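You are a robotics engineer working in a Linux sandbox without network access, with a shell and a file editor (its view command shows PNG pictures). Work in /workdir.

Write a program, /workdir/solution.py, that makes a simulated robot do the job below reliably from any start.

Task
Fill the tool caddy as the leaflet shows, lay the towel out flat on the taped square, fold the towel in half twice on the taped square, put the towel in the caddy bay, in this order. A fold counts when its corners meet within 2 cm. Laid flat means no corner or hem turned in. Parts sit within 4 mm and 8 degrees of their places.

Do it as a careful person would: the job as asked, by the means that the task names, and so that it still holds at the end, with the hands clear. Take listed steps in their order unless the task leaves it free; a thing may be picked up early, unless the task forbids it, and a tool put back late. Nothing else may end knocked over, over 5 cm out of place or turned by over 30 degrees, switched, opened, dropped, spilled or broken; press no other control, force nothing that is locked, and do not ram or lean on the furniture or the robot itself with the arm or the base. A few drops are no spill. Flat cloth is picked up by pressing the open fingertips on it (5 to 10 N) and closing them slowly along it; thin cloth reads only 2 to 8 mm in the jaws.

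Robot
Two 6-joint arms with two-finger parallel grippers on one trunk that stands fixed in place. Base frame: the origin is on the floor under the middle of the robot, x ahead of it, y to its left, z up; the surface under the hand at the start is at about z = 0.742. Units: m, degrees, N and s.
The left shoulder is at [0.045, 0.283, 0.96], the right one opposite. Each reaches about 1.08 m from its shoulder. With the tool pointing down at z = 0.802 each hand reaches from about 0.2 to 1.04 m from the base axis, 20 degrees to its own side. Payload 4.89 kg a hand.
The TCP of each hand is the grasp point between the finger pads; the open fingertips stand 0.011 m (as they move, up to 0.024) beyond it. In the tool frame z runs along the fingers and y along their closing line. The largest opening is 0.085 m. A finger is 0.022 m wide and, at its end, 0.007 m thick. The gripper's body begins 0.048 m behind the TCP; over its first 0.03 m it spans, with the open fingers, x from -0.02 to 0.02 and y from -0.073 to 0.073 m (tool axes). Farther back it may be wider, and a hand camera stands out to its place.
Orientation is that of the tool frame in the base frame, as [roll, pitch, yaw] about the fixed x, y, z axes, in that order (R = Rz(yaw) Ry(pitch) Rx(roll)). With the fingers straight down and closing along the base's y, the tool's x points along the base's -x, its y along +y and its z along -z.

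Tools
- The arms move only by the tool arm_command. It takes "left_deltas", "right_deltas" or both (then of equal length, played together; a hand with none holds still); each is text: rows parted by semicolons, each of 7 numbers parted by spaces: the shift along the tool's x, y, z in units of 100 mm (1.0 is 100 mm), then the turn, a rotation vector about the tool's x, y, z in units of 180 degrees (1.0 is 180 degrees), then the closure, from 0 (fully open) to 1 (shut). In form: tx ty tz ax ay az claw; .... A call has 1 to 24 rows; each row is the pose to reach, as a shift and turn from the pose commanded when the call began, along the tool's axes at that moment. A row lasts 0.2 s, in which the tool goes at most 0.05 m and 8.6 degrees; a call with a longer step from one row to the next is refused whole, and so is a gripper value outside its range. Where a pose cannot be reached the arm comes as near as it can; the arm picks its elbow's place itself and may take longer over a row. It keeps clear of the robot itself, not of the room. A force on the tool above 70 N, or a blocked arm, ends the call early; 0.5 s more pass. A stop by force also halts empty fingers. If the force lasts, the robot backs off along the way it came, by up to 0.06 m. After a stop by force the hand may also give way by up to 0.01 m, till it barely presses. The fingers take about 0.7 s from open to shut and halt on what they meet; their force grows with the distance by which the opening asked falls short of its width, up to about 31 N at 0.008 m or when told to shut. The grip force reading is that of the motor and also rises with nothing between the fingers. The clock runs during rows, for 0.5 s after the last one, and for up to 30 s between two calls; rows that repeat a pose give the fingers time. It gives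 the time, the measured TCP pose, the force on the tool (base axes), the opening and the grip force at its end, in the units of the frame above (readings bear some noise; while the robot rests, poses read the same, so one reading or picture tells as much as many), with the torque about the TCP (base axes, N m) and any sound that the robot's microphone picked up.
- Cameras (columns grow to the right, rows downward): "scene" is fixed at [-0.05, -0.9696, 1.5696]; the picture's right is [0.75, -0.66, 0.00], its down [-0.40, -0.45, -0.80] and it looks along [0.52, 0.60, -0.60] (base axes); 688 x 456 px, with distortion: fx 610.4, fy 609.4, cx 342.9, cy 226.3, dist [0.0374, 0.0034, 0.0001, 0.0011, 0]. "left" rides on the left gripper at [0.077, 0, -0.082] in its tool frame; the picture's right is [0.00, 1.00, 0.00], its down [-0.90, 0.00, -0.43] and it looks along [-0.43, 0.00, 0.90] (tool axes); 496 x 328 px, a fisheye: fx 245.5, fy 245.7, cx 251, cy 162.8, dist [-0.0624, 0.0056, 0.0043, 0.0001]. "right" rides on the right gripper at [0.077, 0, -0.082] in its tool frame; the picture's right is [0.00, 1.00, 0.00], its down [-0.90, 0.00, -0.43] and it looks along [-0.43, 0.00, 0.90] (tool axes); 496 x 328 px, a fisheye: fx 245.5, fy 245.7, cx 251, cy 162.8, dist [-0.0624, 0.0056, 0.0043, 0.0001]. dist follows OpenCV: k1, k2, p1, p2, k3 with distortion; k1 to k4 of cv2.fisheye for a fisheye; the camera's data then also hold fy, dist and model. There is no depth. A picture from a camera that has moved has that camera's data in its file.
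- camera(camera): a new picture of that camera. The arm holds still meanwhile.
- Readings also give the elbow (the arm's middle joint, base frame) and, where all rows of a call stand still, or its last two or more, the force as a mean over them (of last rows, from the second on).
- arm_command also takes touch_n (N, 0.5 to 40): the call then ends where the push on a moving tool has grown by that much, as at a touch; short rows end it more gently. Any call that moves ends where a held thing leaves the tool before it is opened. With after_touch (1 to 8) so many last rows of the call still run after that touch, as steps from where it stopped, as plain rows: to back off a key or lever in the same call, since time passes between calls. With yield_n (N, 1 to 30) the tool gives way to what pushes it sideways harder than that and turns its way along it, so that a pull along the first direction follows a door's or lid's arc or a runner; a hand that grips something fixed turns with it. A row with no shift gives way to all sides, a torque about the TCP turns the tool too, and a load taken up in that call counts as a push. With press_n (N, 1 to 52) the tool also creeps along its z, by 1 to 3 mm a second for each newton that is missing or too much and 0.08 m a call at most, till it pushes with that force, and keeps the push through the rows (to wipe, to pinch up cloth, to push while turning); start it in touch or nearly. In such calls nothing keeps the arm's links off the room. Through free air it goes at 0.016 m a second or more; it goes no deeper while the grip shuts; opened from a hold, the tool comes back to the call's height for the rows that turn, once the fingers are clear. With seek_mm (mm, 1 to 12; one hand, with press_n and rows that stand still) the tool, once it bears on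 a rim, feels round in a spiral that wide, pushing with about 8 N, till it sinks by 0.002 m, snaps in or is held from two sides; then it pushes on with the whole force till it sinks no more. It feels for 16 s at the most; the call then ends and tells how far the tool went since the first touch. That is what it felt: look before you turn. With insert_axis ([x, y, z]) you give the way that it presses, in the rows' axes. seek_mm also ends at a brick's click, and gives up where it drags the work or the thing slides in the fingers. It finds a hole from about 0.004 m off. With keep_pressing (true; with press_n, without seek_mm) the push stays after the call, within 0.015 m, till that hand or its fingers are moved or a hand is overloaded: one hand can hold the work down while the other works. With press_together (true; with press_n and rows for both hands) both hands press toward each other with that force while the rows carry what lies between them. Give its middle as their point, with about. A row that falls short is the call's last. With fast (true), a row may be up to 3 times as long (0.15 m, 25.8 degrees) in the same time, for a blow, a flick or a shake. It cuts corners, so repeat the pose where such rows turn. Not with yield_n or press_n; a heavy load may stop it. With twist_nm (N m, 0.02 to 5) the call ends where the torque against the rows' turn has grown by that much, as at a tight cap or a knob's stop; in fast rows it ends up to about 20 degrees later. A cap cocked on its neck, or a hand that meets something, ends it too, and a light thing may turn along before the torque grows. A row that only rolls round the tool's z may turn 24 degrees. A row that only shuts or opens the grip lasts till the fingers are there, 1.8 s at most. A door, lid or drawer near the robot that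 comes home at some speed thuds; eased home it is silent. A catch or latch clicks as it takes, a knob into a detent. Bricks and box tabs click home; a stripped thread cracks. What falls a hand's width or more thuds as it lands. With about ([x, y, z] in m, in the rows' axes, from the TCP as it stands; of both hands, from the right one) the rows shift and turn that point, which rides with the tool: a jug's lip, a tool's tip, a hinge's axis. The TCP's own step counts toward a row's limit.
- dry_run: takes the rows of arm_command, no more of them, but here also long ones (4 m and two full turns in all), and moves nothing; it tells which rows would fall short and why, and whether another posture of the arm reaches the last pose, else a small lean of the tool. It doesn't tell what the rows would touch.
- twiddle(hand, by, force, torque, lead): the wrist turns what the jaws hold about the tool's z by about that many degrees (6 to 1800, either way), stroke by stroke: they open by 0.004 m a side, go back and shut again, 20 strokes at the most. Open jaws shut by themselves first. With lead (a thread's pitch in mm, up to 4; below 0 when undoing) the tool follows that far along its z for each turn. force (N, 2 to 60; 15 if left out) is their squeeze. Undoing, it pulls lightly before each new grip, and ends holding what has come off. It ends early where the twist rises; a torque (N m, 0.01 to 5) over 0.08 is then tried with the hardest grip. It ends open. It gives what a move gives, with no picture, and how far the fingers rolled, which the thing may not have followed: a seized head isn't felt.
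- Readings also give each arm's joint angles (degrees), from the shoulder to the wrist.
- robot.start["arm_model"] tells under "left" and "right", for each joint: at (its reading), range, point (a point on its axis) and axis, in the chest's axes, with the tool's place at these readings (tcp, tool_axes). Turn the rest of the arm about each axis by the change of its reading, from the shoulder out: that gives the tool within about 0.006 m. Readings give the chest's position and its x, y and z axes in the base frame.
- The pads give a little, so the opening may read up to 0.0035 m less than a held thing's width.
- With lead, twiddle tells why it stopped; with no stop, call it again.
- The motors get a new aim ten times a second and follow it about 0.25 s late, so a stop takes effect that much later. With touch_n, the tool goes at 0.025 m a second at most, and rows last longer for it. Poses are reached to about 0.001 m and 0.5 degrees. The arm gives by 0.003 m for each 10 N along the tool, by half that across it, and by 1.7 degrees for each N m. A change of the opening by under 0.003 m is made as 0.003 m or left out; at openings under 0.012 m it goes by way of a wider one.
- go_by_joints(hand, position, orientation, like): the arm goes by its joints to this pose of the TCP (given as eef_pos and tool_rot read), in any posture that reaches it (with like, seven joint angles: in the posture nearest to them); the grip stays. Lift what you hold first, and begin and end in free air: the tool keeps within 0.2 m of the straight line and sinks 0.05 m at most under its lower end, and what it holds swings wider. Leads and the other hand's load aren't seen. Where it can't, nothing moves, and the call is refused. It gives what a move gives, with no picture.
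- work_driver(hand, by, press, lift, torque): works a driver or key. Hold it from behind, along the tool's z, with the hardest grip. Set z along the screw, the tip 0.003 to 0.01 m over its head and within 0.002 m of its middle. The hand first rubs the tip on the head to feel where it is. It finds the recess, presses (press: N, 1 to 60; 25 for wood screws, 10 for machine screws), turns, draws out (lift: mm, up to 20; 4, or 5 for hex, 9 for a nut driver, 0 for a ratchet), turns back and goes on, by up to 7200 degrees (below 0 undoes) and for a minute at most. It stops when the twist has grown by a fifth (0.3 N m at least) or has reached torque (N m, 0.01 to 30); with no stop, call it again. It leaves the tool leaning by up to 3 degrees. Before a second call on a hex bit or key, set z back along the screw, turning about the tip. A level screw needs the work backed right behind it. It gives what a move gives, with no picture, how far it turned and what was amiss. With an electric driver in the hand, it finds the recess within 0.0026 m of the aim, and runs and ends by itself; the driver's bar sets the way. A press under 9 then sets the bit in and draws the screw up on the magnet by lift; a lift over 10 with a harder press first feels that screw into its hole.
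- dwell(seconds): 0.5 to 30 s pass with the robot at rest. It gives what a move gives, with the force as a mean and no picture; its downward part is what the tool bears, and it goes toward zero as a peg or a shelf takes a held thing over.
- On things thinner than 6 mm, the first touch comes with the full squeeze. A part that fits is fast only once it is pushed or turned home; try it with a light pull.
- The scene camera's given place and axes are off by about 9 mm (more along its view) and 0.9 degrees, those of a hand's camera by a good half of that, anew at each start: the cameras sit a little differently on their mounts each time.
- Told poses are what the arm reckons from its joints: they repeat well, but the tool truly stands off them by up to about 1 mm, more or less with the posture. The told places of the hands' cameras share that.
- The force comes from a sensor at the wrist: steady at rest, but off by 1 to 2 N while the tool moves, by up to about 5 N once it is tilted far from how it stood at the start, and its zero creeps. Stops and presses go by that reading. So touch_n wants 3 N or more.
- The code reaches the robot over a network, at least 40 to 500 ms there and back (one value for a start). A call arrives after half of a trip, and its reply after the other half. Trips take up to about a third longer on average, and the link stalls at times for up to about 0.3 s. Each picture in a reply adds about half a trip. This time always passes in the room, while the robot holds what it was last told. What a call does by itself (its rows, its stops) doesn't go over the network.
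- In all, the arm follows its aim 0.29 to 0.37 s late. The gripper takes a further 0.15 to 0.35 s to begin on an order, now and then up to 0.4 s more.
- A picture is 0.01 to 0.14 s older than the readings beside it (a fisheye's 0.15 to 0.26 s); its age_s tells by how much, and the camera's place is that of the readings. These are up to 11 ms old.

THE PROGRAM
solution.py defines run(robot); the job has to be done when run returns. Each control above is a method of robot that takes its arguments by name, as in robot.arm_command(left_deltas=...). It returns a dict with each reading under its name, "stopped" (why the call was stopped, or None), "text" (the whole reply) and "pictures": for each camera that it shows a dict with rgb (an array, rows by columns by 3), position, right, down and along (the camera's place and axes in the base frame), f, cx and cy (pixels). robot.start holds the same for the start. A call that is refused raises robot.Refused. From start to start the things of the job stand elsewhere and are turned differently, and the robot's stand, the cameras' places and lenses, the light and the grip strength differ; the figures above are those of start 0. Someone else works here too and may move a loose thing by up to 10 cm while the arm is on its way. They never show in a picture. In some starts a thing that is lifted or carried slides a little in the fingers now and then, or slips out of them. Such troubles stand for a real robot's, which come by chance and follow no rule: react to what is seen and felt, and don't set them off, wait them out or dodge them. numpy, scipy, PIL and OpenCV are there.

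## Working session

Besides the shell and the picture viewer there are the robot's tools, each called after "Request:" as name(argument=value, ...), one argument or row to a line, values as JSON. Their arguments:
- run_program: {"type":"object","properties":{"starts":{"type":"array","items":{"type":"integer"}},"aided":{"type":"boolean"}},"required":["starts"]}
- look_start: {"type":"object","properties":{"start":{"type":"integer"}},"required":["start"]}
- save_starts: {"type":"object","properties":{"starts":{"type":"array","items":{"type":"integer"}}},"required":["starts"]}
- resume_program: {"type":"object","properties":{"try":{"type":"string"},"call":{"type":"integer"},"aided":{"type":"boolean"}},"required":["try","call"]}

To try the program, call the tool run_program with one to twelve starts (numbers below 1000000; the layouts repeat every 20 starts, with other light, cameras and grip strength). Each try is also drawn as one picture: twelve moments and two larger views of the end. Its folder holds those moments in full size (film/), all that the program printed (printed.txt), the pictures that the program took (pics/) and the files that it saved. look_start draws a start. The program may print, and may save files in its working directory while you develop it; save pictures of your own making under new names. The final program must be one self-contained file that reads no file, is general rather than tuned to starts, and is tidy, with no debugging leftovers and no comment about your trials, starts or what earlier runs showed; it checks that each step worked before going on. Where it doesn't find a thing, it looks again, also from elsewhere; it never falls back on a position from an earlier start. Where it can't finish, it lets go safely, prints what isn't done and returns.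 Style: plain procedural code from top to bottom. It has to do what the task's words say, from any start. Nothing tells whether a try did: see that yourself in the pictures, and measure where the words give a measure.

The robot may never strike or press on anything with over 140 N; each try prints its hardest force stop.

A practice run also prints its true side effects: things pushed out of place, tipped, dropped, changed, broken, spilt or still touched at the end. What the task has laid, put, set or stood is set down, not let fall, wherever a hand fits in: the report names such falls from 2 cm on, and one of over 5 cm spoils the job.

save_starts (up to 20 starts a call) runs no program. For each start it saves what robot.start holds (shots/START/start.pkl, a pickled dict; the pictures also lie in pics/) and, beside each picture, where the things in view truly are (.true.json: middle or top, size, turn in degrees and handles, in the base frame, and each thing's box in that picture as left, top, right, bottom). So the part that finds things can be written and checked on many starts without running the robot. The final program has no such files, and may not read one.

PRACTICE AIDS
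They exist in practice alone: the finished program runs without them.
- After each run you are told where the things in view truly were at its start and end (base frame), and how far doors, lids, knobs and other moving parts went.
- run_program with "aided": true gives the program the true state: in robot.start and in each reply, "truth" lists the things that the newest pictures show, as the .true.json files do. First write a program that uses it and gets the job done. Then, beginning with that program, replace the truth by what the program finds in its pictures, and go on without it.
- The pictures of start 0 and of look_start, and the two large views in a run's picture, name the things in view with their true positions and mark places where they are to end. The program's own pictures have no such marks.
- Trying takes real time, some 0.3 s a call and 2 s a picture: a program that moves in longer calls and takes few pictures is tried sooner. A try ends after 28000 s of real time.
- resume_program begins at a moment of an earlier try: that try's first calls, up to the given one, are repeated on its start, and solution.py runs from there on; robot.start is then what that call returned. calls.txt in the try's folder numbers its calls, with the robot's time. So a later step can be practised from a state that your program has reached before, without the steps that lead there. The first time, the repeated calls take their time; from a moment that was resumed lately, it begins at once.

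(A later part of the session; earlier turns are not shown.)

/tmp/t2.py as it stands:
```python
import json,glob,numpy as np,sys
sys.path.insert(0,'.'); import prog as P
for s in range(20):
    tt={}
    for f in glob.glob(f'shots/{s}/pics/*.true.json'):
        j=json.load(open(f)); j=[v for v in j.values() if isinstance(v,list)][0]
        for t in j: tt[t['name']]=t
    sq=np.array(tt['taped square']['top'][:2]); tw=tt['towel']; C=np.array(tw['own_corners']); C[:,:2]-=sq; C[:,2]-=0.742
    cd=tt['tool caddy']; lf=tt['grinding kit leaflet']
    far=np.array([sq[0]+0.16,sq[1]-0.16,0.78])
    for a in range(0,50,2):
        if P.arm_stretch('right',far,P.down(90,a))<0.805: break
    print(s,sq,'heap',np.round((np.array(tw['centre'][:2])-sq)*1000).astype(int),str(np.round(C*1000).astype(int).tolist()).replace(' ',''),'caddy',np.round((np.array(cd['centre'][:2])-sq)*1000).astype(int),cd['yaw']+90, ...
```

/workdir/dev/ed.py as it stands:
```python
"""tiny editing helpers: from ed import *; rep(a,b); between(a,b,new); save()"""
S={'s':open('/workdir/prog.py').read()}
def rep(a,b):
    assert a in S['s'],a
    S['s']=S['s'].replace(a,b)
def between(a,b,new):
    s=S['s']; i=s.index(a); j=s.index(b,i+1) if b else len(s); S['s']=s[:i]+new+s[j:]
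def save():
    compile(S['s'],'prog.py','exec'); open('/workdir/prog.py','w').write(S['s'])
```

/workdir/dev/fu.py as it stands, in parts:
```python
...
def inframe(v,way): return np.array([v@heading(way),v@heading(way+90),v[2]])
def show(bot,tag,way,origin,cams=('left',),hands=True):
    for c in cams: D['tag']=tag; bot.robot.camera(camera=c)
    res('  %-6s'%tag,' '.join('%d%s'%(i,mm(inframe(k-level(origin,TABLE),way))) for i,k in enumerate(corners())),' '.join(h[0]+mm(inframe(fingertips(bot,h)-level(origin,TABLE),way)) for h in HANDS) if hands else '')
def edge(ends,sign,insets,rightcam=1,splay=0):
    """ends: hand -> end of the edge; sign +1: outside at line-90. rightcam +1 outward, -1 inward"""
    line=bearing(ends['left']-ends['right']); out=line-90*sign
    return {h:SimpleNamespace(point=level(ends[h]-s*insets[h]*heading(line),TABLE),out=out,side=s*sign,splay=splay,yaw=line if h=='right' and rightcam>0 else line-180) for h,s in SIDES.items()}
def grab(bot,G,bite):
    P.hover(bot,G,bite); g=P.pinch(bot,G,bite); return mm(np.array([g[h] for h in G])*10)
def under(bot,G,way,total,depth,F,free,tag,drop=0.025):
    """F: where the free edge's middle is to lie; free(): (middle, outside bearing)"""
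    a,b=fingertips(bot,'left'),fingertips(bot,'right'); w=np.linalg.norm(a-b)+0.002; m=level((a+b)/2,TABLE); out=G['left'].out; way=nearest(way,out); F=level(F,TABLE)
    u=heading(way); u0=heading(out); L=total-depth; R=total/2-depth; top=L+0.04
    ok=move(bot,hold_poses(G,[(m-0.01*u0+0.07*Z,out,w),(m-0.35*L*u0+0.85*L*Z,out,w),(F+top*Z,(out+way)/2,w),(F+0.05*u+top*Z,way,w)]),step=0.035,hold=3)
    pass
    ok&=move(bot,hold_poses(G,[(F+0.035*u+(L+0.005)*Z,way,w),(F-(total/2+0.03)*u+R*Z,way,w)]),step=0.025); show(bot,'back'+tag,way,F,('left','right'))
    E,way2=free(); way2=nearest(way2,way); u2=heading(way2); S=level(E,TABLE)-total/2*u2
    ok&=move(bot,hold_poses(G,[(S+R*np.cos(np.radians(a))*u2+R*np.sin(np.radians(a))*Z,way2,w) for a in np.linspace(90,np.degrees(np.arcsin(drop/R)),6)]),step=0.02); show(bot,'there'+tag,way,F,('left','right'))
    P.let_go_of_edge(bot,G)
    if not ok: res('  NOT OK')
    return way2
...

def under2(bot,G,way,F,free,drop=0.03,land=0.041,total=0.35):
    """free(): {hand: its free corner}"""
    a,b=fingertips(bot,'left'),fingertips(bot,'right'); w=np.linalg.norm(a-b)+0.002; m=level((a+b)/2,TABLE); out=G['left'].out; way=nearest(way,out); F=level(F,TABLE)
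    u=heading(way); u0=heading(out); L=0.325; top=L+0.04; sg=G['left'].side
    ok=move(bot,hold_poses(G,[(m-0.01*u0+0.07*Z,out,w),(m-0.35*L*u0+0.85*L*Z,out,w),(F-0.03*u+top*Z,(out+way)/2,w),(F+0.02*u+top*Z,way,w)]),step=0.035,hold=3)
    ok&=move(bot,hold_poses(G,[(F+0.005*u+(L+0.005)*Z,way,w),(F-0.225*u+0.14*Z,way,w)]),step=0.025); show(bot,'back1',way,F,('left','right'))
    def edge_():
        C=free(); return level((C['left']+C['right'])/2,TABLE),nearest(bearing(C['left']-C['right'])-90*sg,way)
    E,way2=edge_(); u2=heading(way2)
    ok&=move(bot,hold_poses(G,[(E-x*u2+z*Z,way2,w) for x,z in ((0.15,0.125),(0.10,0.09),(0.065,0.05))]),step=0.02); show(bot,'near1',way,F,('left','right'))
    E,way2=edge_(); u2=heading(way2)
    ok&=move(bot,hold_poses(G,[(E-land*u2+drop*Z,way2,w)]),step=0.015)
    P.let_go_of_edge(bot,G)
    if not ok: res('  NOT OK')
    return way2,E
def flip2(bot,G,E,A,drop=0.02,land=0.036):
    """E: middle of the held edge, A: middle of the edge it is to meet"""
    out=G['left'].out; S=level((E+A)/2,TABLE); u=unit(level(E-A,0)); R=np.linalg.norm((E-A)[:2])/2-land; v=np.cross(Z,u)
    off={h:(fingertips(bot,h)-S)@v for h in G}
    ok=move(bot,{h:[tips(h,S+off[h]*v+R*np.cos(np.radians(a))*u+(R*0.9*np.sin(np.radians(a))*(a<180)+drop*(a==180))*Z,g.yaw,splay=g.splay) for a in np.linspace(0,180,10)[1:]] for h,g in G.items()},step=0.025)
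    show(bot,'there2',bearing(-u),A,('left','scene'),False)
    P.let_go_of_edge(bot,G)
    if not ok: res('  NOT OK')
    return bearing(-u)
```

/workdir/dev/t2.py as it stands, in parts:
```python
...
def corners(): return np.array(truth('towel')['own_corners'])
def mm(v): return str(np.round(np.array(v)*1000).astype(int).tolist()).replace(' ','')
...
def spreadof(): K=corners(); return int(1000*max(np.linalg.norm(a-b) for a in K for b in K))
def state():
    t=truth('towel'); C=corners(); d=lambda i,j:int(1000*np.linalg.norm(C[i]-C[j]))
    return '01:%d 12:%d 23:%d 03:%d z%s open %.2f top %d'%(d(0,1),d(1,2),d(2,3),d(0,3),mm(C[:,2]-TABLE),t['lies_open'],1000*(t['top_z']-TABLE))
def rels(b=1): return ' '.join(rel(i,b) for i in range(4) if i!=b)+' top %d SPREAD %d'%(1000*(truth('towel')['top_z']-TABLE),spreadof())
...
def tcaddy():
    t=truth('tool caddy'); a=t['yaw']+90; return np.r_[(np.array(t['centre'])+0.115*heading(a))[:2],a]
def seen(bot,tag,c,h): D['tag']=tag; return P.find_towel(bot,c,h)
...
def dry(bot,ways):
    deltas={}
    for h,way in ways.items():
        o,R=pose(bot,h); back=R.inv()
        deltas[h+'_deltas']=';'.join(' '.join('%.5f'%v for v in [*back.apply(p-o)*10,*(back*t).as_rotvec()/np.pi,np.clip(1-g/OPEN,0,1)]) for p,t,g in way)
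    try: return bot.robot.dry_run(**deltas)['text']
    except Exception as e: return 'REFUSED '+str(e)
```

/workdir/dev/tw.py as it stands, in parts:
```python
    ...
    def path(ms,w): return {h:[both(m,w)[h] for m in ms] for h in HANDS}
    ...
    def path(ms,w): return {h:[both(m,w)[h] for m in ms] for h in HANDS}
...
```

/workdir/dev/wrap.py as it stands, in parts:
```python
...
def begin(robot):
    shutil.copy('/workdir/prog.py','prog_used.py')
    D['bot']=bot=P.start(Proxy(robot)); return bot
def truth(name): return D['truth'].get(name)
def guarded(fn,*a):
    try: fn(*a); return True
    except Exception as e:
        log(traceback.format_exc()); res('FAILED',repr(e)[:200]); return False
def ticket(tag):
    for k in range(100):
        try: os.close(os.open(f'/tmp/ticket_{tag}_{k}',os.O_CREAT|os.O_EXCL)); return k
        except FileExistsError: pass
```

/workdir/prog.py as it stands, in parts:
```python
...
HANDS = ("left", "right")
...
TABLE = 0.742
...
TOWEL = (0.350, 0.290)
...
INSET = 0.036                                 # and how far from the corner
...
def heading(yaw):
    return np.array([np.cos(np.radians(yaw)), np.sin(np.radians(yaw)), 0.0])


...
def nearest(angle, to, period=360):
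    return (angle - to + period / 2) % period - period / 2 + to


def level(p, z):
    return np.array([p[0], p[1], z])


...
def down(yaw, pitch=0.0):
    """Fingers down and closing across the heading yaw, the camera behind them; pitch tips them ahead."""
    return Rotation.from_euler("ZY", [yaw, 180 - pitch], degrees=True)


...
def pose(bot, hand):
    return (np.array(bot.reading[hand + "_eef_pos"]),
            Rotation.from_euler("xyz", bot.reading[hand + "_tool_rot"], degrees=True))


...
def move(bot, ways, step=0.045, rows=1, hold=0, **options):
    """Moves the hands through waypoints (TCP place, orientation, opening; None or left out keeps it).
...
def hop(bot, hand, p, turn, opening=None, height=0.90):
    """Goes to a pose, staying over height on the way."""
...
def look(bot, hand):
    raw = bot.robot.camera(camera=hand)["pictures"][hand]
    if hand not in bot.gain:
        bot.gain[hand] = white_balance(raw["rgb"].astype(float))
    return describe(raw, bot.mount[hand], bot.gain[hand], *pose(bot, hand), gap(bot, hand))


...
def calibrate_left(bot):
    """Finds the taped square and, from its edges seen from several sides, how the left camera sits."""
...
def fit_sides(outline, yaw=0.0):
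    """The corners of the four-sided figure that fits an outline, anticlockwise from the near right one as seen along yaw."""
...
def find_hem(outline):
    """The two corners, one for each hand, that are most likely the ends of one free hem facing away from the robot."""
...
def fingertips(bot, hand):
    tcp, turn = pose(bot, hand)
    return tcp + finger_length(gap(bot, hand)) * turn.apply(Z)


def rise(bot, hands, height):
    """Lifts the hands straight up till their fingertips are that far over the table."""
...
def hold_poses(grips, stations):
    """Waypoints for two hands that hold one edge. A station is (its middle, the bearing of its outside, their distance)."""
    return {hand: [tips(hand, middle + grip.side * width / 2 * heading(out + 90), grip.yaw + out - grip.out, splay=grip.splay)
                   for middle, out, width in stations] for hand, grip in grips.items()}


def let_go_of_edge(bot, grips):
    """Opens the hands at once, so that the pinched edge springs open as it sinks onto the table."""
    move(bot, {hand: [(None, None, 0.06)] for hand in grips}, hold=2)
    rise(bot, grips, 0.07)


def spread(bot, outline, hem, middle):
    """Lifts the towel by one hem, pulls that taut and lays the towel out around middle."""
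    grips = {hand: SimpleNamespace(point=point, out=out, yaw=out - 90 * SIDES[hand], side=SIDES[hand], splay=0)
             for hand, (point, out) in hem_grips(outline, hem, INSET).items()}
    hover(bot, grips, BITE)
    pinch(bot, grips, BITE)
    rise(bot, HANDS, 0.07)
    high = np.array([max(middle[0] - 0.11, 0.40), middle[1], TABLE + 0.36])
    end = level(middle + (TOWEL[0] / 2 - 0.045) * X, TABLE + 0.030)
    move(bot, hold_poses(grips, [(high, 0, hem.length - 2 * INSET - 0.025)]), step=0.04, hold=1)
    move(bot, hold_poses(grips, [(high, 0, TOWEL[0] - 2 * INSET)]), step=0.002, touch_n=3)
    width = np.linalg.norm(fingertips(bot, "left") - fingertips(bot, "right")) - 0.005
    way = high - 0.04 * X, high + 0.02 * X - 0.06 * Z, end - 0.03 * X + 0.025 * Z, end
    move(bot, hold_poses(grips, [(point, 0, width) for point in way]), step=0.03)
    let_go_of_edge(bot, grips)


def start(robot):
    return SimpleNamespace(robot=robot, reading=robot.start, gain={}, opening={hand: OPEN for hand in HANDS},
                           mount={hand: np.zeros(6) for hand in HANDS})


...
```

Request:
run_program(
  starts=[200,202,204,206,208,209,211,213,214,215,217,218],
  aided=true,
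)

```text
start 200: the program ran to its end; ended at 68 s after 40 calls; force stops 0; side effects: none; picture: runs/038_start200/film.png
truly, at the start (base frame, m): tool caddy middle [0.571, -0.225, 0.756], turned -93.0 degrees; agate mortar middle [0.483, -0.423, 0.761], turned -94.0 degrees; brass sieve middle [0.556, -0.428, 0.76], turned -94.0 degrees; agate pestle middle [0.614, -0.432, 0.783], turned -94.0 degrees; powder brush middle [0.664, -0.436, 0.797], turned -94.0 degrees; micro spatula middle [0.715, -0.439, 0.802], turned -94.0 degrees; towel middle [0.616, 0.096, 0.76], its own corners [[0.59, 0.02, 0.743], [0.549, 0.112, 0.743], [0.603, 0.226, 0.743], [0.725, 0.074, 0.743]], 30% lying open; taped square top [0.65, 0.16, 0.742], turned -90.0 degrees; caddy bay top [0.534, -0.223, 0.746], turned -93.0 degrees; white drying tray middle [0.596, -0.431, 0.754], turned -94.0 degrees; grinding kit leaflet middle [0.891, -0.361, 0.875], turned -95.0 degrees
truly, at the end (base frame, m): tool caddy middle [0.571, -0.225, 0.756], turned -93.0 degrees; agate mortar middle [0.483, -0.423, 0.761], turned -94.0 degrees; brass sieve middle [0.556, -0.428, 0.76], turned -94.0 degrees; agate pestle middle [0.614, -0.432, 0.783], turned -94.0 degrees; powder brush middle [0.664, -0.436, 0.797], turned -94.0 degrees; micro spatula middle [0.715, -0.439, 0.802], turned -94.0 degrees; towel middle [0.653, 0.183, 0.747], its own corners [[0.532, 0.033, 0.743], [0.488, 0.313, 0.743], [0.751, 0.33, 0.743], [0.822, 0.074, 0.751]], 80% lying open; taped square top [0.65, 0.16, 0.742], turned -90.0 degrees; caddy bay top [0.534, -0.223, 0.746], turned -93.0 degrees; white drying tray middle [0.596, -0.431, 0.754], turned -94.0 degrees

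start 202: the program ran to its end; ended at 57 s after 35 calls; force stops 0; side effects: none; picture: runs/038_start202/film.png
truly, at the start (base frame, m): tool caddy middle [0.447, -0.068, 0.756], turned -161.0 degrees; agate mortar middle [0.327, -0.325, 0.761], turned -90.0 degrees; brass sieve middle [0.4, -0.325, 0.76], turned -90.0 degrees; agate pestle middle [0.458, -0.325, 0.783], turned -90.0 degrees; powder brush middle [0.509, -0.325, 0.797], turned -90.0 degrees; micro spatula middle [0.56, -0.325, 0.802], turned -90.0 degrees; towel middle [0.4, 0.183, 0.759], its own corners [[0.331, 0.112, 0.743], [0.33, 0.197, 0.762], [0.423, 0.341, 0.743], [0.489, 0.111, 0.764]], 33% lying open; taped square top [0.5, 0.26, 0.742], turned -90.0 degrees; caddy bay top [0.435, -0.034, 0.746], turned -161.0 degrees; grinding kit leaflet middle [0.755, -0.2, 0.875], turned -98.0 degrees; white drying tray middle [0.44, -0.325, 0.754], turned -90.0 degrees
truly, at the end (base frame, m): tool caddy middle [0.447, -0.068, 0.756], turned -161.0 degrees; agate mortar middle [0.327, -0.325, 0.761], turned -90.0 degrees; brass sieve middle [0.4, -0.325, 0.76], turned -90.0 degrees; agate pestle middle [0.458, -0.325, 0.783], turned -90.0 degrees; powder brush middle [0.509, -0.325, 0.797], turned -90.0 degrees; micro spatula middle [0.56, -0.325, 0.802], turned -90.0 degrees; towel middle [0.517, 0.275, 0.745], its own corners [[0.351, 0.126, 0.743], [0.359, 0.412, 0.75], [0.629, 0.425, 0.743], [0.644, 0.135, 0.743]], 78% lying open; taped square top [0.5, 0.26, 0.742], turned -90.0 degrees; caddy bay top [0.435, -0.034, 0.746], turned -161.0 degrees; white drying tray middle [0.44, -0.325, 0.754], turned -90.0 degrees; grinding kit leaflet middle [0.755,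 -0.2, 0.875], turned -98.0 degrees

start 204: the program ran to its end; ended at 67 s after 37 calls; force stops 0; side effects: none; picture: runs/038_start204/film.png
truly, at the start (base frame, m): tool caddy middle [0.491, -0.206, 0.756], turned -103.0 degrees; agate mortar middle [0.377, -0.425, 0.761], turned -90.0 degrees; brass sieve middle [0.45, -0.425, 0.76], turned -90.0 degrees; agate pestle middle [0.508, -0.425, 0.783], turned -90.0 degrees; powder brush middle [0.559, -0.425, 0.797], turned -90.0 degrees; micro spatula middle [0.61, -0.425, 0.802], turned -90.0 degrees; towel middle [0.442, 0.036, 0.759], its own corners [[0.397, -0.03, 0.743], [0.421, 0.098, 0.753], [0.436, 0.19, 0.743], [0.553, -0.023, 0.743]], 32% lying open; taped square top [0.55, 0.16, 0.742], turned -90.0 degrees; caddy bay top [0.455, -0.198, 0.746], turned -103.0 degrees; grinding kit leaflet middle [0.807, -0.232, 0.875], turned -91.0 degrees; white drying tray middle [0.49, -0.425, 0.754], turned -90.0 degrees
truly, at the end (base frame, m): tool caddy middle [0.491, -0.206, 0.756], turned -103.0 degrees; agate mortar middle [0.377, -0.425, 0.761], turned -90.0 degrees; brass sieve middle [0.45, -0.425, 0.76], turned -90.0 degrees; agate pestle middle [0.508, -0.425, 0.783], turned -90.0 degrees; powder brush middle [0.559, -0.425, 0.797], turned -90.0 degrees; micro spatula middle [0.61, -0.425, 0.802], turned -90.0 degrees; towel middle [0.563, 0.177, 0.745], its own corners [[0.404, 0.02, 0.743], [0.395, 0.308, 0.743], [0.634, 0.331, 0.755], [0.677, 0.061, 0.767]], 80% lying open; taped square top [0.55, 0.16, 0.742], turned -90.0 degrees; caddy bay top [0.455, -0.198, 0.746], turned -103.0 degrees; white drying tray middle [0.49, -0.425, 0.754], turned -90.0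 degrees

start 206: the program ran to its end; ended at 72 s after 38 calls; force stops 0; side effects: none; picture: runs/038_start206/film.png
truly, at the start (base frame, m): tool caddy middle [0.627, -0.119, 0.756], turned -92.0 degrees; agate mortar middle [0.485, -0.328, 0.761], turned -91.0 degrees; brass sieve middle [0.558, -0.329, 0.76], turned -91.0 degrees; agate pestle middle [0.616, -0.329, 0.783], turned -91.0 degrees; powder brush middle [0.667, -0.33, 0.797], turned -91.0 degrees; micro spatula middle [0.718, -0.33, 0.802], turned -91.0 degrees; towel middle [0.572, 0.261, 0.759], its own corners [[0.525, 0.195, 0.743], [0.511, 0.3, 0.743], [0.59, 0.402, 0.743], [0.658, 0.211, 0.743]], 32% lying open; taped square top [0.65, 0.26, 0.742], turned -90.0 degrees; caddy bay top [0.591, -0.117, 0.746], turned -92.0 degrees; white drying tray middle [0.598, -0.329, 0.754], turned -91.0 degrees; grinding kit leaflet middle [0.914, -0.254, 0.875], turned -93.0 degrees
truly, at the end (base frame, m): tool caddy middle [0.627, -0.119, 0.756], turned -92.0 degrees; agate mortar middle [0.485, -0.328, 0.761], turned -91.0 degrees; brass sieve middle [0.558, -0.329, 0.76], turned -91.0 degrees; agate pestle middle [0.616, -0.329, 0.783], turned -91.0 degrees; powder brush middle [0.667, -0.33, 0.797], turned -91.0 degrees; micro spatula middle [0.718, -0.33, 0.802], turned -91.0 degrees; towel middle [0.668, 0.282, 0.747], its own corners [[0.523, 0.116, 0.743], [0.495, 0.405, 0.743], [0.78, 0.443, 0.743], [0.776, 0.172, 0.743]], 76% lying open; taped square top [0.65, 0.26, 0.742], turned -90.0 degrees; caddy bay top [0.591, -0.117, 0.746], turned -92.0 degrees; white drying tray middle [0.598, -0.329, 0.754], turned -91.0 degrees

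start 208: the program ran to its end; ended at 60 s after 36 calls; force stops 0; side effects: none; picture: runs/038_start208/film.png
truly, at the start (base frame, m): tool caddy middle [0.516, -0.174, 0.756], turned -87.0 degrees; agate mortar middle [0.439, -0.381, 0.761], turned -89.0 degrees; brass sieve middle [0.512, -0.379, 0.76], turned -89.0 degrees; agate pestle middle [0.57, -0.378, 0.783], turned -89.0 degrees; powder brush middle [0.621, -0.377, 0.797], turned -89.0 degrees; micro spatula middle [0.671, -0.376, 0.802], turned -89.0 degrees; towel middle [0.495, 0.177, 0.76], its own corners [[0.463, 0.114, 0.743], [0.463, 0.233, 0.757], [0.476, 0.326, 0.743], [0.606, 0.123, 0.744]], 31% lying open; taped square top [0.6, 0.21, 0.742], turned -90.0 degrees; caddy bay top [0.479, -0.176, 0.746], turned -87.0 degrees; white drying tray middle [0.552, -0.378, 0.754], turned -89.0 degrees; grinding kit leaflet middle [0.862, -0.204, 0.875], turned -97.0 degrees
truly, at the end (base frame, m): tool caddy middle [0.516, -0.174, 0.756], turned -87.0 degrees; agate mortar middle [0.439, -0.381, 0.761], turned -89.0 degrees; brass sieve middle [0.512, -0.379, 0.76], turned -89.0 degrees; agate pestle middle [0.57, -0.378, 0.783], turned -89.0 degrees; powder brush middle [0.621, -0.377, 0.797], turned -89.0 degrees; micro spatula middle [0.671, -0.376, 0.802], turned -89.0 degrees; towel middle [0.603, 0.235, 0.744], its own corners [[0.436, 0.085, 0.743], [0.435, 0.373, 0.743], [0.721, 0.386, 0.746], [0.715, 0.092, 0.755]], 83% lying open; taped square top [0.6, 0.21, 0.742], turned -90.0 degrees; caddy bay top [0.479, -0.176, 0.746], turned -87.0 degrees; white drying tray middle [0.552, -0.378, 0.754], turned -89.0 degrees

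start 209: the program ran to its end; ended at 60 s after 39 calls; force stops 0; side effects: none; picture: runs/038_start209/film.png
truly, at the start (base frame, m): tool caddy middle [0.519, -0.186, 0.756], turned -90.0 degrees; agate mortar middle [0.377, -0.375, 0.761], turned -90.0 degrees; brass sieve middle [0.45, -0.375, 0.76], turned -90.0 degrees; agate pestle middle [0.508, -0.375, 0.783], turned -90.0 degrees; powder brush middle [0.559, -0.375, 0.797], turned -90.0 degrees; micro spatula middle [0.61, -0.375, 0.802], turned -90.0 degrees; towel middle [0.508, 0.109, 0.759], its own corners [[0.457, 0.019, 0.743], [0.424, 0.132, 0.746], [0.51, 0.277, 0.743], [0.615, 0.04, 0.743]], 35% lying open; taped square top [0.55, 0.21, 0.742], turned -90.0 degrees; caddy bay top [0.482, -0.186, 0.746], turned -90.0 degrees; grinding kit leaflet middle [0.831, -0.22, 0.875], turned -77.0 degrees; white drying tray middle [0.49, -0.375, 0.754], turned -90.0 degrees
truly, at the end (base frame, m): tool caddy middle [0.519, -0.186, 0.756], turned -90.0 degrees; agate mortar middle [0.377, -0.375, 0.761], turned -90.0 degrees; brass sieve middle [0.45, -0.375, 0.76], turned -90.0 degrees; agate pestle middle [0.508, -0.375, 0.783], turned -90.0 degrees; powder brush middle [0.559, -0.375, 0.797], turned -90.0 degrees; micro spatula middle [0.61, -0.375, 0.802], turned -90.0 degrees; towel middle [0.556, 0.24, 0.745], its own corners [[0.393, 0.089, 0.744], [0.392, 0.379, 0.743], [0.686, 0.373, 0.756], [0.677, 0.098, 0.746]], 82% lying open; taped square top [0.55, 0.21, 0.742], turned -90.0 degrees; caddy bay top [0.482, -0.186, 0.746], turned -90.0 degrees; white drying tray middle [0.49, -0.375, 0.754], turned -90.0 degrees

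start 211: the program ran to its end; ended at 66 s after 41 calls; force stops 0; side effects: none; picture: runs/038_start211/film.png
truly, at the start (base frame, m): tool caddy middle [0.515, -0.129, 0.756], turned -91.0 degrees; agate mortar middle [0.427, -0.325, 0.761], turned -90.0 degrees; brass sieve middle [0.5, -0.325, 0.76], turned -90.0 degrees; agate pestle middle [0.558, -0.325, 0.783], turned -90.0 degrees; powder brush middle [0.609, -0.325, 0.797], turned -90.0 degrees; micro spatula middle [0.66, -0.325, 0.802], turned -90.0 degrees; towel middle [0.481, 0.194, 0.756], its own corners [[0.422, 0.122, 0.743], [0.408, 0.22, 0.743], [0.466, 0.35, 0.743], [0.635, 0.174, 0.744]], 37% lying open; taped square top [0.6, 0.26, 0.742], turned -90.0 degrees; caddy bay top [0.479, -0.128, 0.746], turned -91.0 degrees; white drying tray middle [0.54, -0.325, 0.754], turned -90.0 degrees; grinding kit leaflet middle [0.865, -0.227, 0.875], turned -89.0 degrees
truly, at the end (base frame, m): tool caddy middle [0.515, -0.129, 0.756], turned -91.0 degrees; agate mortar middle [0.427, -0.325, 0.761], turned -90.0 degrees; brass sieve middle [0.5, -0.325, 0.76], turned -90.0 degrees; agate pestle middle [0.558, -0.325, 0.783], turned -90.0 degrees; powder brush middle [0.609, -0.325, 0.797], turned -90.0 degrees; micro spatula middle [0.66, -0.325, 0.802], turned -90.0 degrees; towel middle [0.597, 0.283, 0.744], its own corners [[0.429, 0.135, 0.743], [0.431, 0.424, 0.743], [0.715, 0.432, 0.744], [0.725, 0.142, 0.744]], 81% lying open; taped square top [0.6, 0.26, 0.742], turned -90.0 degrees; caddy bay top [0.479, -0.128, 0.746], turned -91.0 degrees; white drying tray middle [0.54, -0.325, 0.754], turned -90.0 degrees

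start 213: the program ran to its end; ended at 77 s after 39 calls; force stops 0; side effects: none; picture: runs/038_start213/film.png
truly, at the start (base frame, m): tool caddy middle [0.474, -0.273, 0.756], turned -83.0 degrees; agate mortar middle [0.377, -0.475, 0.761], turned -90.0 degrees; brass sieve middle [0.45, -0.475, 0.76], turned -90.0 degrees; agate pestle middle [0.508, -0.475, 0.783], turned -90.0 degrees; powder brush middle [0.559, -0.475, 0.797], turned -90.0 degrees; micro spatula middle [0.61, -0.475, 0.802], turned -90.0 degrees; towel middle [0.453, 0.022, 0.758], its own corners [[0.393, -0.031, 0.743], [0.412, 0.093, 0.767], [0.476, 0.177, 0.743], [0.557, -0.067, 0.743]], 34% lying open; taped square top [0.55, 0.11, 0.742], turned -90.0 degrees; caddy bay top [0.438, -0.277, 0.746], turned -83.0 degrees; white drying tray middle [0.49, -0.475, 0.754], turned -90.0 degrees; grinding kit leaflet middle [0.802, -0.348, 0.875], turned -94.0 degrees
truly, at the end (base frame, m): tool caddy middle [0.474, -0.273, 0.756], turned -83.0 degrees; agate mortar middle [0.377, -0.475, 0.761], turned -90.0 degrees; brass sieve middle [0.45, -0.475, 0.76], turned -90.0 degrees; agate pestle middle [0.508, -0.475, 0.783], turned -90.0 degrees; powder brush middle [0.559, -0.475, 0.797], turned -90.0 degrees; micro spatula middle [0.61, -0.475, 0.802], turned -90.0 degrees; towel middle [0.555, 0.137, 0.744], its own corners [[0.392, -0.014, 0.743], [0.391, 0.274, 0.743], [0.683, 0.286, 0.743], [0.681, -0.007, 0.744]], 82% lying open; taped square top [0.55, 0.11, 0.742], turned -90.0 degrees; caddy bay top [0.438, -0.277, 0.746], turned -83.0 degrees; white drying tray middle [0.49, -0.475, 0.754], turned -90.0 degrees

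start 214: the program ran to its end; ended at 73 s after 41 calls; force stops 0; side effects: none; picture: runs/038_start214/film.png
truly, at the start (base frame, m): tool caddy middle [0.587, -0.17, 0.756], turned -87.0 degrees; agate mortar middle [0.475, -0.381, 0.761], turned -86.0 degrees; brass sieve middle [0.548, -0.375, 0.76], turned -86.0 degrees; agate pestle middle [0.606, -0.371, 0.783], turned -86.0 degrees; powder brush middle [0.656, -0.367, 0.797], turned -86.0 degrees; micro spatula middle [0.707, -0.363, 0.802], turned -86.0 degrees; towel middle [0.594, 0.152, 0.758], its own corners [[0.543, 0.095, 0.743], [0.514, 0.178, 0.744], [0.6, 0.307, 0.743], [0.693, 0.071, 0.743]], 32% lying open; taped square top [0.65, 0.21, 0.742], turned -90.0 degrees; caddy bay top [0.55, -0.172, 0.746], turned -87.0 degrees; white drying tray middle [0.588, -0.372, 0.754], turned -86.0 degrees; grinding kit leaflet middle [0.915, -0.261, 0.875], turned -79.0 degrees
truly, at the end (base frame, m): tool caddy middle [0.587, -0.17, 0.756], turned -87.0 degrees; agate mortar middle [0.475, -0.381, 0.761], turned -86.0 degrees; brass sieve middle [0.548, -0.375, 0.76], turned -86.0 degrees; agate pestle middle [0.606, -0.371, 0.783], turned -86.0 degrees; powder brush middle [0.656, -0.367, 0.797], turned -86.0 degrees; micro spatula middle [0.707, -0.363, 0.802], turned -86.0 degrees; towel middle [0.654, 0.235, 0.744], its own corners [[0.491, 0.084, 0.746], [0.493, 0.376, 0.743], [0.783, 0.387, 0.743], [0.78, 0.092, 0.743]], 82% lying open; taped square top [0.65, 0.21, 0.742], turned -90.0 degrees; caddy bay top [0.55, -0.172, 0.746], turned -87.0 degrees; white drying tray middle [0.588, -0.372, 0.754], turned -86.0 degrees

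start 215: the program ran to its end; ended at 76 s after 40 calls; force stops 0; side effects: none; picture: runs/038_start215/film.png
truly, at the start (base frame, m): tool caddy middle [0.485, -0.073, 0.756], turned -90.0 degrees; agate mortar middle [0.38, -0.28, 0.761], turned -85.0 degrees; brass sieve middle [0.452, -0.273, 0.76], turned -85.0 degrees; agate pestle middle [0.51, -0.268, 0.783], turned -85.0 degrees; powder brush middle [0.561, -0.263, 0.797], turned -85.0 degrees; micro spatula middle [0.612, -0.259, 0.802], turned -85.0 degrees; towel middle [0.524, 0.289, 0.759], its own corners [[0.472, 0.219, 0.743], [0.515, 0.357, 0.744], [0.541, 0.442, 0.743], [0.606, 0.214, 0.743]], 30% lying open; taped square top [0.55, 0.31, 0.742], turned -90.0 degrees; caddy bay top [0.448, -0.073, 0.746], turned -90.0 degrees; grinding kit leaflet middle [0.797, -0.072, 0.875], turned -83.0 degrees; white drying tray middle [0.492, -0.269, 0.754], turned -85.0 degrees
truly, at the end (base frame, m): tool caddy middle [0.485, -0.073, 0.756], turned -90.0 degrees; agate mortar middle [0.38, -0.28, 0.761], turned -85.0 degrees; brass sieve middle [0.452, -0.273, 0.76], turned -85.0 degrees; agate pestle middle [0.51, -0.268, 0.783], turned -85.0 degrees; powder brush middle [0.561, -0.263, 0.797], turned -85.0 degrees; micro spatula middle [0.612, -0.259, 0.802], turned -85.0 degrees; towel middle [0.553, 0.333, 0.744], its own corners [[0.389, 0.183, 0.743], [0.388, 0.471, 0.743], [0.629, 0.483, 0.759], [0.634, 0.191, 0.759]], 82% lying open; taped square top [0.55, 0.31, 0.742], turned -90.0 degrees; caddy bay top [0.448, -0.073, 0.746], turned -90.0 degrees; white drying tray middle [0.492, -0.269, 0.754], turned -85.0 degrees

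start 217: the program ran to its end; ended at 65 s after 37 calls; force stops 0; side effects: none; picture: runs/038_start217/film.png
truly, at the start (base frame, m): tool caddy middle [0.656, -0.13, 0.756], turned -86.0 degrees; agate mortar middle [0.527, -0.325, 0.761], turned -90.0 degrees; brass sieve middle [0.6, -0.325, 0.76], turned -90.0 degrees; agate pestle middle [0.658, -0.325, 0.783], turned -90.0 degrees; powder brush middle [0.709, -0.325, 0.797], turned -90.0 degrees; micro spatula middle [0.76, -0.325, 0.802], turned -90.0 degrees; towel middle [0.584, 0.196, 0.758], its own corners [[0.53, 0.137, 0.743], [0.538, 0.246, 0.762], [0.601, 0.358, 0.743], [0.66, 0.127, 0.743]], 32% lying open; taped square top [0.7, 0.26, 0.742], turned -90.0 degrees; caddy bay top [0.62, -0.132, 0.746], turned -86.0 degrees; white drying tray middle [0.64, -0.325, 0.754], turned -90.0 degrees
truly, at the end (base frame, m): tool caddy middle [0.656, -0.13, 0.756], turned -86.0 degrees; agate mortar middle [0.527, -0.325, 0.761], turned -90.0 degrees; brass sieve middle [0.6, -0.325, 0.76], turned -90.0 degrees; agate pestle middle [0.658, -0.325, 0.783], turned -90.0 degrees; powder brush middle [0.709, -0.325, 0.797], turned -90.0 degrees; micro spatula middle [0.76, -0.325, 0.802], turned -90.0 degrees; towel middle [0.698, 0.285, 0.744], its own corners [[0.53, 0.137, 0.743], [0.536, 0.426, 0.743], [0.774, 0.435, 0.757], [0.781, 0.145, 0.761]], 80% lying open; taped square top [0.7, 0.26, 0.742], turned -90.0 degrees; caddy bay top [0.62, -0.132, 0.746], turned -86.0 degrees; white drying tray middle [0.64, -0.325, 0.754], turned -90.0 degrees

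start 218: the program ran to its end; ended at 68 s after 40 calls; force stops 0; side effects: none; picture: runs/038_start218/film.png
truly, at the start (base frame, m): tool caddy middle [0.602, -0.076, 0.756], turned -89.0 degrees; agate mortar middle [0.48, -0.279, 0.761], turned -91.0 degrees; brass sieve middle [0.553, -0.28, 0.76], turned -91.0 degrees; agate pestle middle [0.611, -0.281, 0.783], turned -91.0 degrees; powder brush middle [0.662, -0.282, 0.797], turned -91.0 degrees; micro spatula middle [0.713, -0.282, 0.802], turned -91.0 degrees; towel middle [0.532, 0.275, 0.758], its own corners [[0.473, 0.214, 0.743], [0.475, 0.334, 0.756], [0.536, 0.43, 0.743], [0.63, 0.195, 0.743]], 33% lying open; taped square top [0.65, 0.31, 0.742], turned -90.0 degrees; caddy bay top [0.566, -0.077, 0.746], turned -89.0 degrees; white drying tray middle [0.593, -0.281, 0.754], turned -91.0 degrees; grinding kit leaflet middle [0.928, -0.083, 0.875], turned -99.0 degrees
truly, at the end (base frame, m): tool caddy middle [0.602, -0.076, 0.756], turned -89.0 degrees; agate mortar middle [0.48, -0.279, 0.761], turned -91.0 degrees; brass sieve middle [0.553, -0.28, 0.76], turned -91.0 degrees; agate pestle middle [0.611, -0.281, 0.783], turned -91.0 degrees; powder brush middle [0.662, -0.282, 0.797], turned -91.0 degrees; micro spatula middle [0.713, -0.282, 0.802], turned -91.0 degrees; towel middle [0.656, 0.339, 0.745], its own corners [[0.489, 0.188, 0.743], [0.49, 0.476, 0.743], [0.783, 0.486, 0.749], [0.787, 0.206, 0.743]], 81% lying open; taped square top [0.65, 0.31, 0.742], turned -90.0 degrees; caddy bay top [0.566, -0.077, 0.746], turned -89.0 degrees; white drying tray middle [0.593, -0.281, 0.754], turned -91.0 degrees
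```

```bash
cd /workdir
cat > solution.py <<'EOF'
import sys; sys.path.insert(0,'/workdir/dev')
from fu import *
import re
def job(bot):
    G={h:SimpleNamespace(side=s,yaw=-90*s,out=0,splay=0) for h,s in SIDES.items()}
    def brief(t):
        t=' '.join(l for l in t.split('\n') if not l.startswith(('clock','left_','right_','chest')))
        return t[:150]
    for y in (0.12,0.22,0.35):
        ok=move(bot,hold_poses(G,[(np.array([0.5,y,TABLE+0.345]),0,0.21)]))
        for sp in (0,10):
          for g in G.values(): g.splay=sp
          for x in (0.36,0.33,0.30,0.27):
            res(y,sp,x,brief(dry(bot,hold_poses(G,[(np.array([x,y,TABLE+0.345]),0,0.19)]))))
        for g in G.values(): g.splay=0
        ok=move(bot,hold_poses(G,[(np.array([0.32,y,TABLE+0.345]),0,0.19)]),step=0.02); res('real',ok,bot.reading['stopped'],mm(fingertips(bot,'left')),mm(fingertips(bot,'right')))
        ok=move(bot,hold_poses(G,[(np.array([0.5,y,TABLE+0.345]),0,0.21)]))
def run(robot):
    guarded(job,begin(robot))
EOF
```

```text
(no output)
```

Request:
run_program(
  starts=[2],
  aided=true,
)

```text
start 2: the program ran to its end; ended at 26 s after 33 calls; force stops 0; side effects: none; picture: runs/039_start2/film.png
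truly, at the start (base frame, m): tool caddy middle [0.447, -0.068, 0.756], turned -161.0 degrees; agate mortar middle [0.327, -0.325, 0.761], turned -90.0 degrees; brass sieve middle [0.4, -0.325, 0.76], turned -90.0 degrees; agate pestle middle [0.458, -0.325, 0.783], turned -90.0 degrees; powder brush middle [0.509, -0.325, 0.797], turned -90.0 degrees; micro spatula middle [0.56, -0.325, 0.802], turned -90.0 degrees; towel middle [0.399, 0.183, 0.759], its own corners [[0.331, 0.112, 0.743], [0.33, 0.198, 0.762], [0.422, 0.341, 0.743], [0.489, 0.111, 0.764]], 33% lying open; taped square top [0.5, 0.26, 0.742], turned -90.0 degrees; caddy bay top [0.435, -0.034, 0.746], turned -161.0 degrees; grinding kit leaflet middle [0.755, -0.2, 0.875], turned -98.0 degrees; white drying tray middle [0.44, -0.325, 0.754], turned -90.0 degrees
truly, at the end (base frame, m): tool caddy middle [0.447, -0.068, 0.756], turned -161.0 degrees; agate mortar middle [0.327, -0.325, 0.761], turned -90.0 degrees; brass sieve middle [0.4, -0.325, 0.76], turned -90.0 degrees; agate pestle middle [0.458, -0.325, 0.783], turned -90.0 degrees; powder brush middle [0.509, -0.325, 0.797], turned -90.0 degrees; micro spatula middle [0.56, -0.325, 0.802], turned -90.0 degrees; towel middle [0.399, 0.183, 0.759], its own corners [[0.331, 0.112, 0.743], [0.33, 0.198, 0.762], [0.422, 0.341, 0.743], [0.489, 0.111, 0.764]], 33% lying open; taped square top [0.5, 0.26, 0.742], turned -90.0 degrees; caddy bay top [0.435, -0.034, 0.746], turned -161.0 degrees
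```

```bash
cd /workdir; cat runs/039_start2/res.txt | cut -c1-140
```

```text
0.12 0 0.36 every row is in reach
0.12 0 0.33 every row is in reach
0.12 0 0.3 every row is in reach
0.12 0 0.27 every row is in reach
0.12 10 0.36 every row is in reach
0.12 10 0.33 every row is in reach
0.12 10 0.3 every row is in reach
0.12 10 0.27 every row is in reach
real True None [319,215,1087] [320,25,1088]
0.22 0 0.36 every row is in reach
0.22 0 0.33 every row is in reach
0.22 0 0.3 every row is in reach
0.22 0 0.27 every row is in reach
0.22 10 0.36 every row is in reach
0.22 10 0.33 every row is in reach
0.22 10 0.3 every row is in reach
0.22 10 0.27 every row is in reach
real True None [321,315,1088] [320,125,1087]
0.35 0 0.36 every row is in reach
0.35 0 0.33 every row is in reach
0.35 0 0.3 every row is in reach
0.35 0 0.27 every row is in reach
0.35 10 0.36 every row is in reach
0.35 10 0.33 every row is in reach
0.35 10 0.3 every row is in reach
0.35 10 0.27 every row is in reach
real True None [320,444,1088] [320,255,1086]
```

```bash
cd /workdir; cat > /tmp/e.py <<'EOF'
import sys; sys.path.insert(0,'/workdir/dev')
from ed import *
between('def let_go_of_edge','def spread','''def let_go_of_edge(bot, grips, pull):
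    """Opens the hands with a last pull, so that the pinched edge springs open and sinks down without a pleat."""
    move(bot, {hand: [(pose(bot, hand)[0] + pull, None, 0.05)] for hand in grips}, hold=3)
    rise(bot, grips, 0.07)


''')
between("    high = np.array([max(middle[0]","def start(",'''    high = np.array([max(middle[0] - 0.20, 0.30), middle[1], TABLE + 0.36])
    end = level(middle + (TOWEL[0] / 2 - 0.052) * X, TABLE + 0.025)
    move(bot, hold_poses(grips, [(high, 0, hem.length - 2 * INSET - 0.025)]), step=0.04, hold=1)
    move(bot, hold_poses(grips, [(high, 0, TOWEL[0] - 2 * INSET)]), step=0.002, touch_n=3)
    width = np.linalg.norm(fingertips(bot, "left") - fingertips(bot, "right")) - 0.005
    way = high + 0.03 * X - 0.06 * Z, end - 0.07 * X + 0.035 * Z, end
    move(bot, hold_poses(grips, [(point, 0, width) for point in way]), step=0.03)
    let_go_of_edge(bot, grips, 0.025 * X)


''')
save()
s=open('/workdir/dev/fu.py').read()
s=s.replace("drop=0.03,land=0.041,total=0.35","drop=0.025,land=0.052,total=0.35").replace("(0.065,0.05))","(0.075,0.05))")
s=s.replace("""step=0.015)
    P.let_go_of_edge(bot,G)""","""step=0.015)
    P.let_go_of_edge(bot,G,0.025*u2)""").replace("""False)
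    P.let_go_of_edge(bot,G)""","""False)
    P.let_go_of_edge(bot,G,0*u)""").replace("drop=0.02,land=0.036","drop=0.018,land=0.033")
open('/workdir/dev/fu.py','w').write(s)
EOF
python3 /tmp/e.py
cat > solution.py <<'EOF'
import sys; sys.path.insert(0,'/workdir/dev')
from fu import *
def job(bot):
    k=ticket('p'); sign=(1,-1,1)[k%3]; inset=(0.05,0.065,0.08,None)[k%4]
    res(k,'far' if sign>0 else 'near',inset)
    hop(bot,'right',np.array([0.40,-0.40,1.05]),down(45)); look(bot,'right')
    calibrate_left(bot); sq=level(bot.square,TABLE); bot.caddy=tcaddy(); mid=sq+[0.0,0.03,0]
    o=seen(bot,'heap',sq-[0.07,0.06,0],0.35); hem=find_hem(o)
    P.spread(bot,o,hem,mid)
    seen(bot,'flat',mid,0.45); res('lay',state(),mm(corners().mean(axis=0)-mid))
    if truth('towel')['lies_open']<0.93: return
    K=corners(); held,fr=((2,3),(1,0)) if sign>0 else ((1,0),(2,3))
    G=edge({'left':K[held[0]],'right':K[held[1]]},sign,dict(left=P.INSET,right=P.INSET),1); res('  grab',grab(bot,G,0.033))
    c=np.array([np.clip(0.58,sq[0]-0.03,sq[0]+0.03),sq[1],TABLE]); way=30-90*sign
    way,E=under2(bot,G,way,c+0.0875*heading(way),lambda:dict(zip(HANDS,corners()[list(fr)])))
    o=seen(bot,'once',c,0.35); K=corners(); res('  ONCE',mm(inframe(K[held[0]]-K[fr[0]],way)),mm(inframe(K[held[1]]-K[fr[1]],way)),state(),'free moved',mm(inframe((K[fr[0]]+K[fr[1]])/2-E,way)))
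    if max(np.linalg.norm(K[1]-K[2]),np.linalg.norm(K[0]-K[3]))>0.03: return
    Q=fit_sides(o,30)   # near right, far right, far left, near left as seen along the spine
    s2=1 if sq[0]<0.53 or inset else -1; ends,other=({'left':Q[2],'right':Q[1]},{'left':Q[3],'right':Q[0]})[::s2]
    op='right' if sign>0 else 'left'; sp=[h for h in HANDS if h!=op][0]
    if inset:
        G=edge(ends,s2,{h:inset for h in HANDS}); G={'left':G[op]}; G['left'].yaw=nearest(G['left'].yaw,-45)
    else: G=edge(ends,s2,{op:0.055,sp:0.025},1,14)
    res('  grab',s2,grab(bot,G,0.036))
    way=flip2(bot,G,(ends['left']+ends['right'])/2,(other['left']+other['right'])/2)
    seen(bot,'twice',c,0.3); show(bot,'twice',way,other[op],(),False); res('  SPREAD',spreadof(),'top',truth('towel')['top_z'])
def run(robot):
    guarded(job,begin(robot))
EOF
```

```text
(no output)
```

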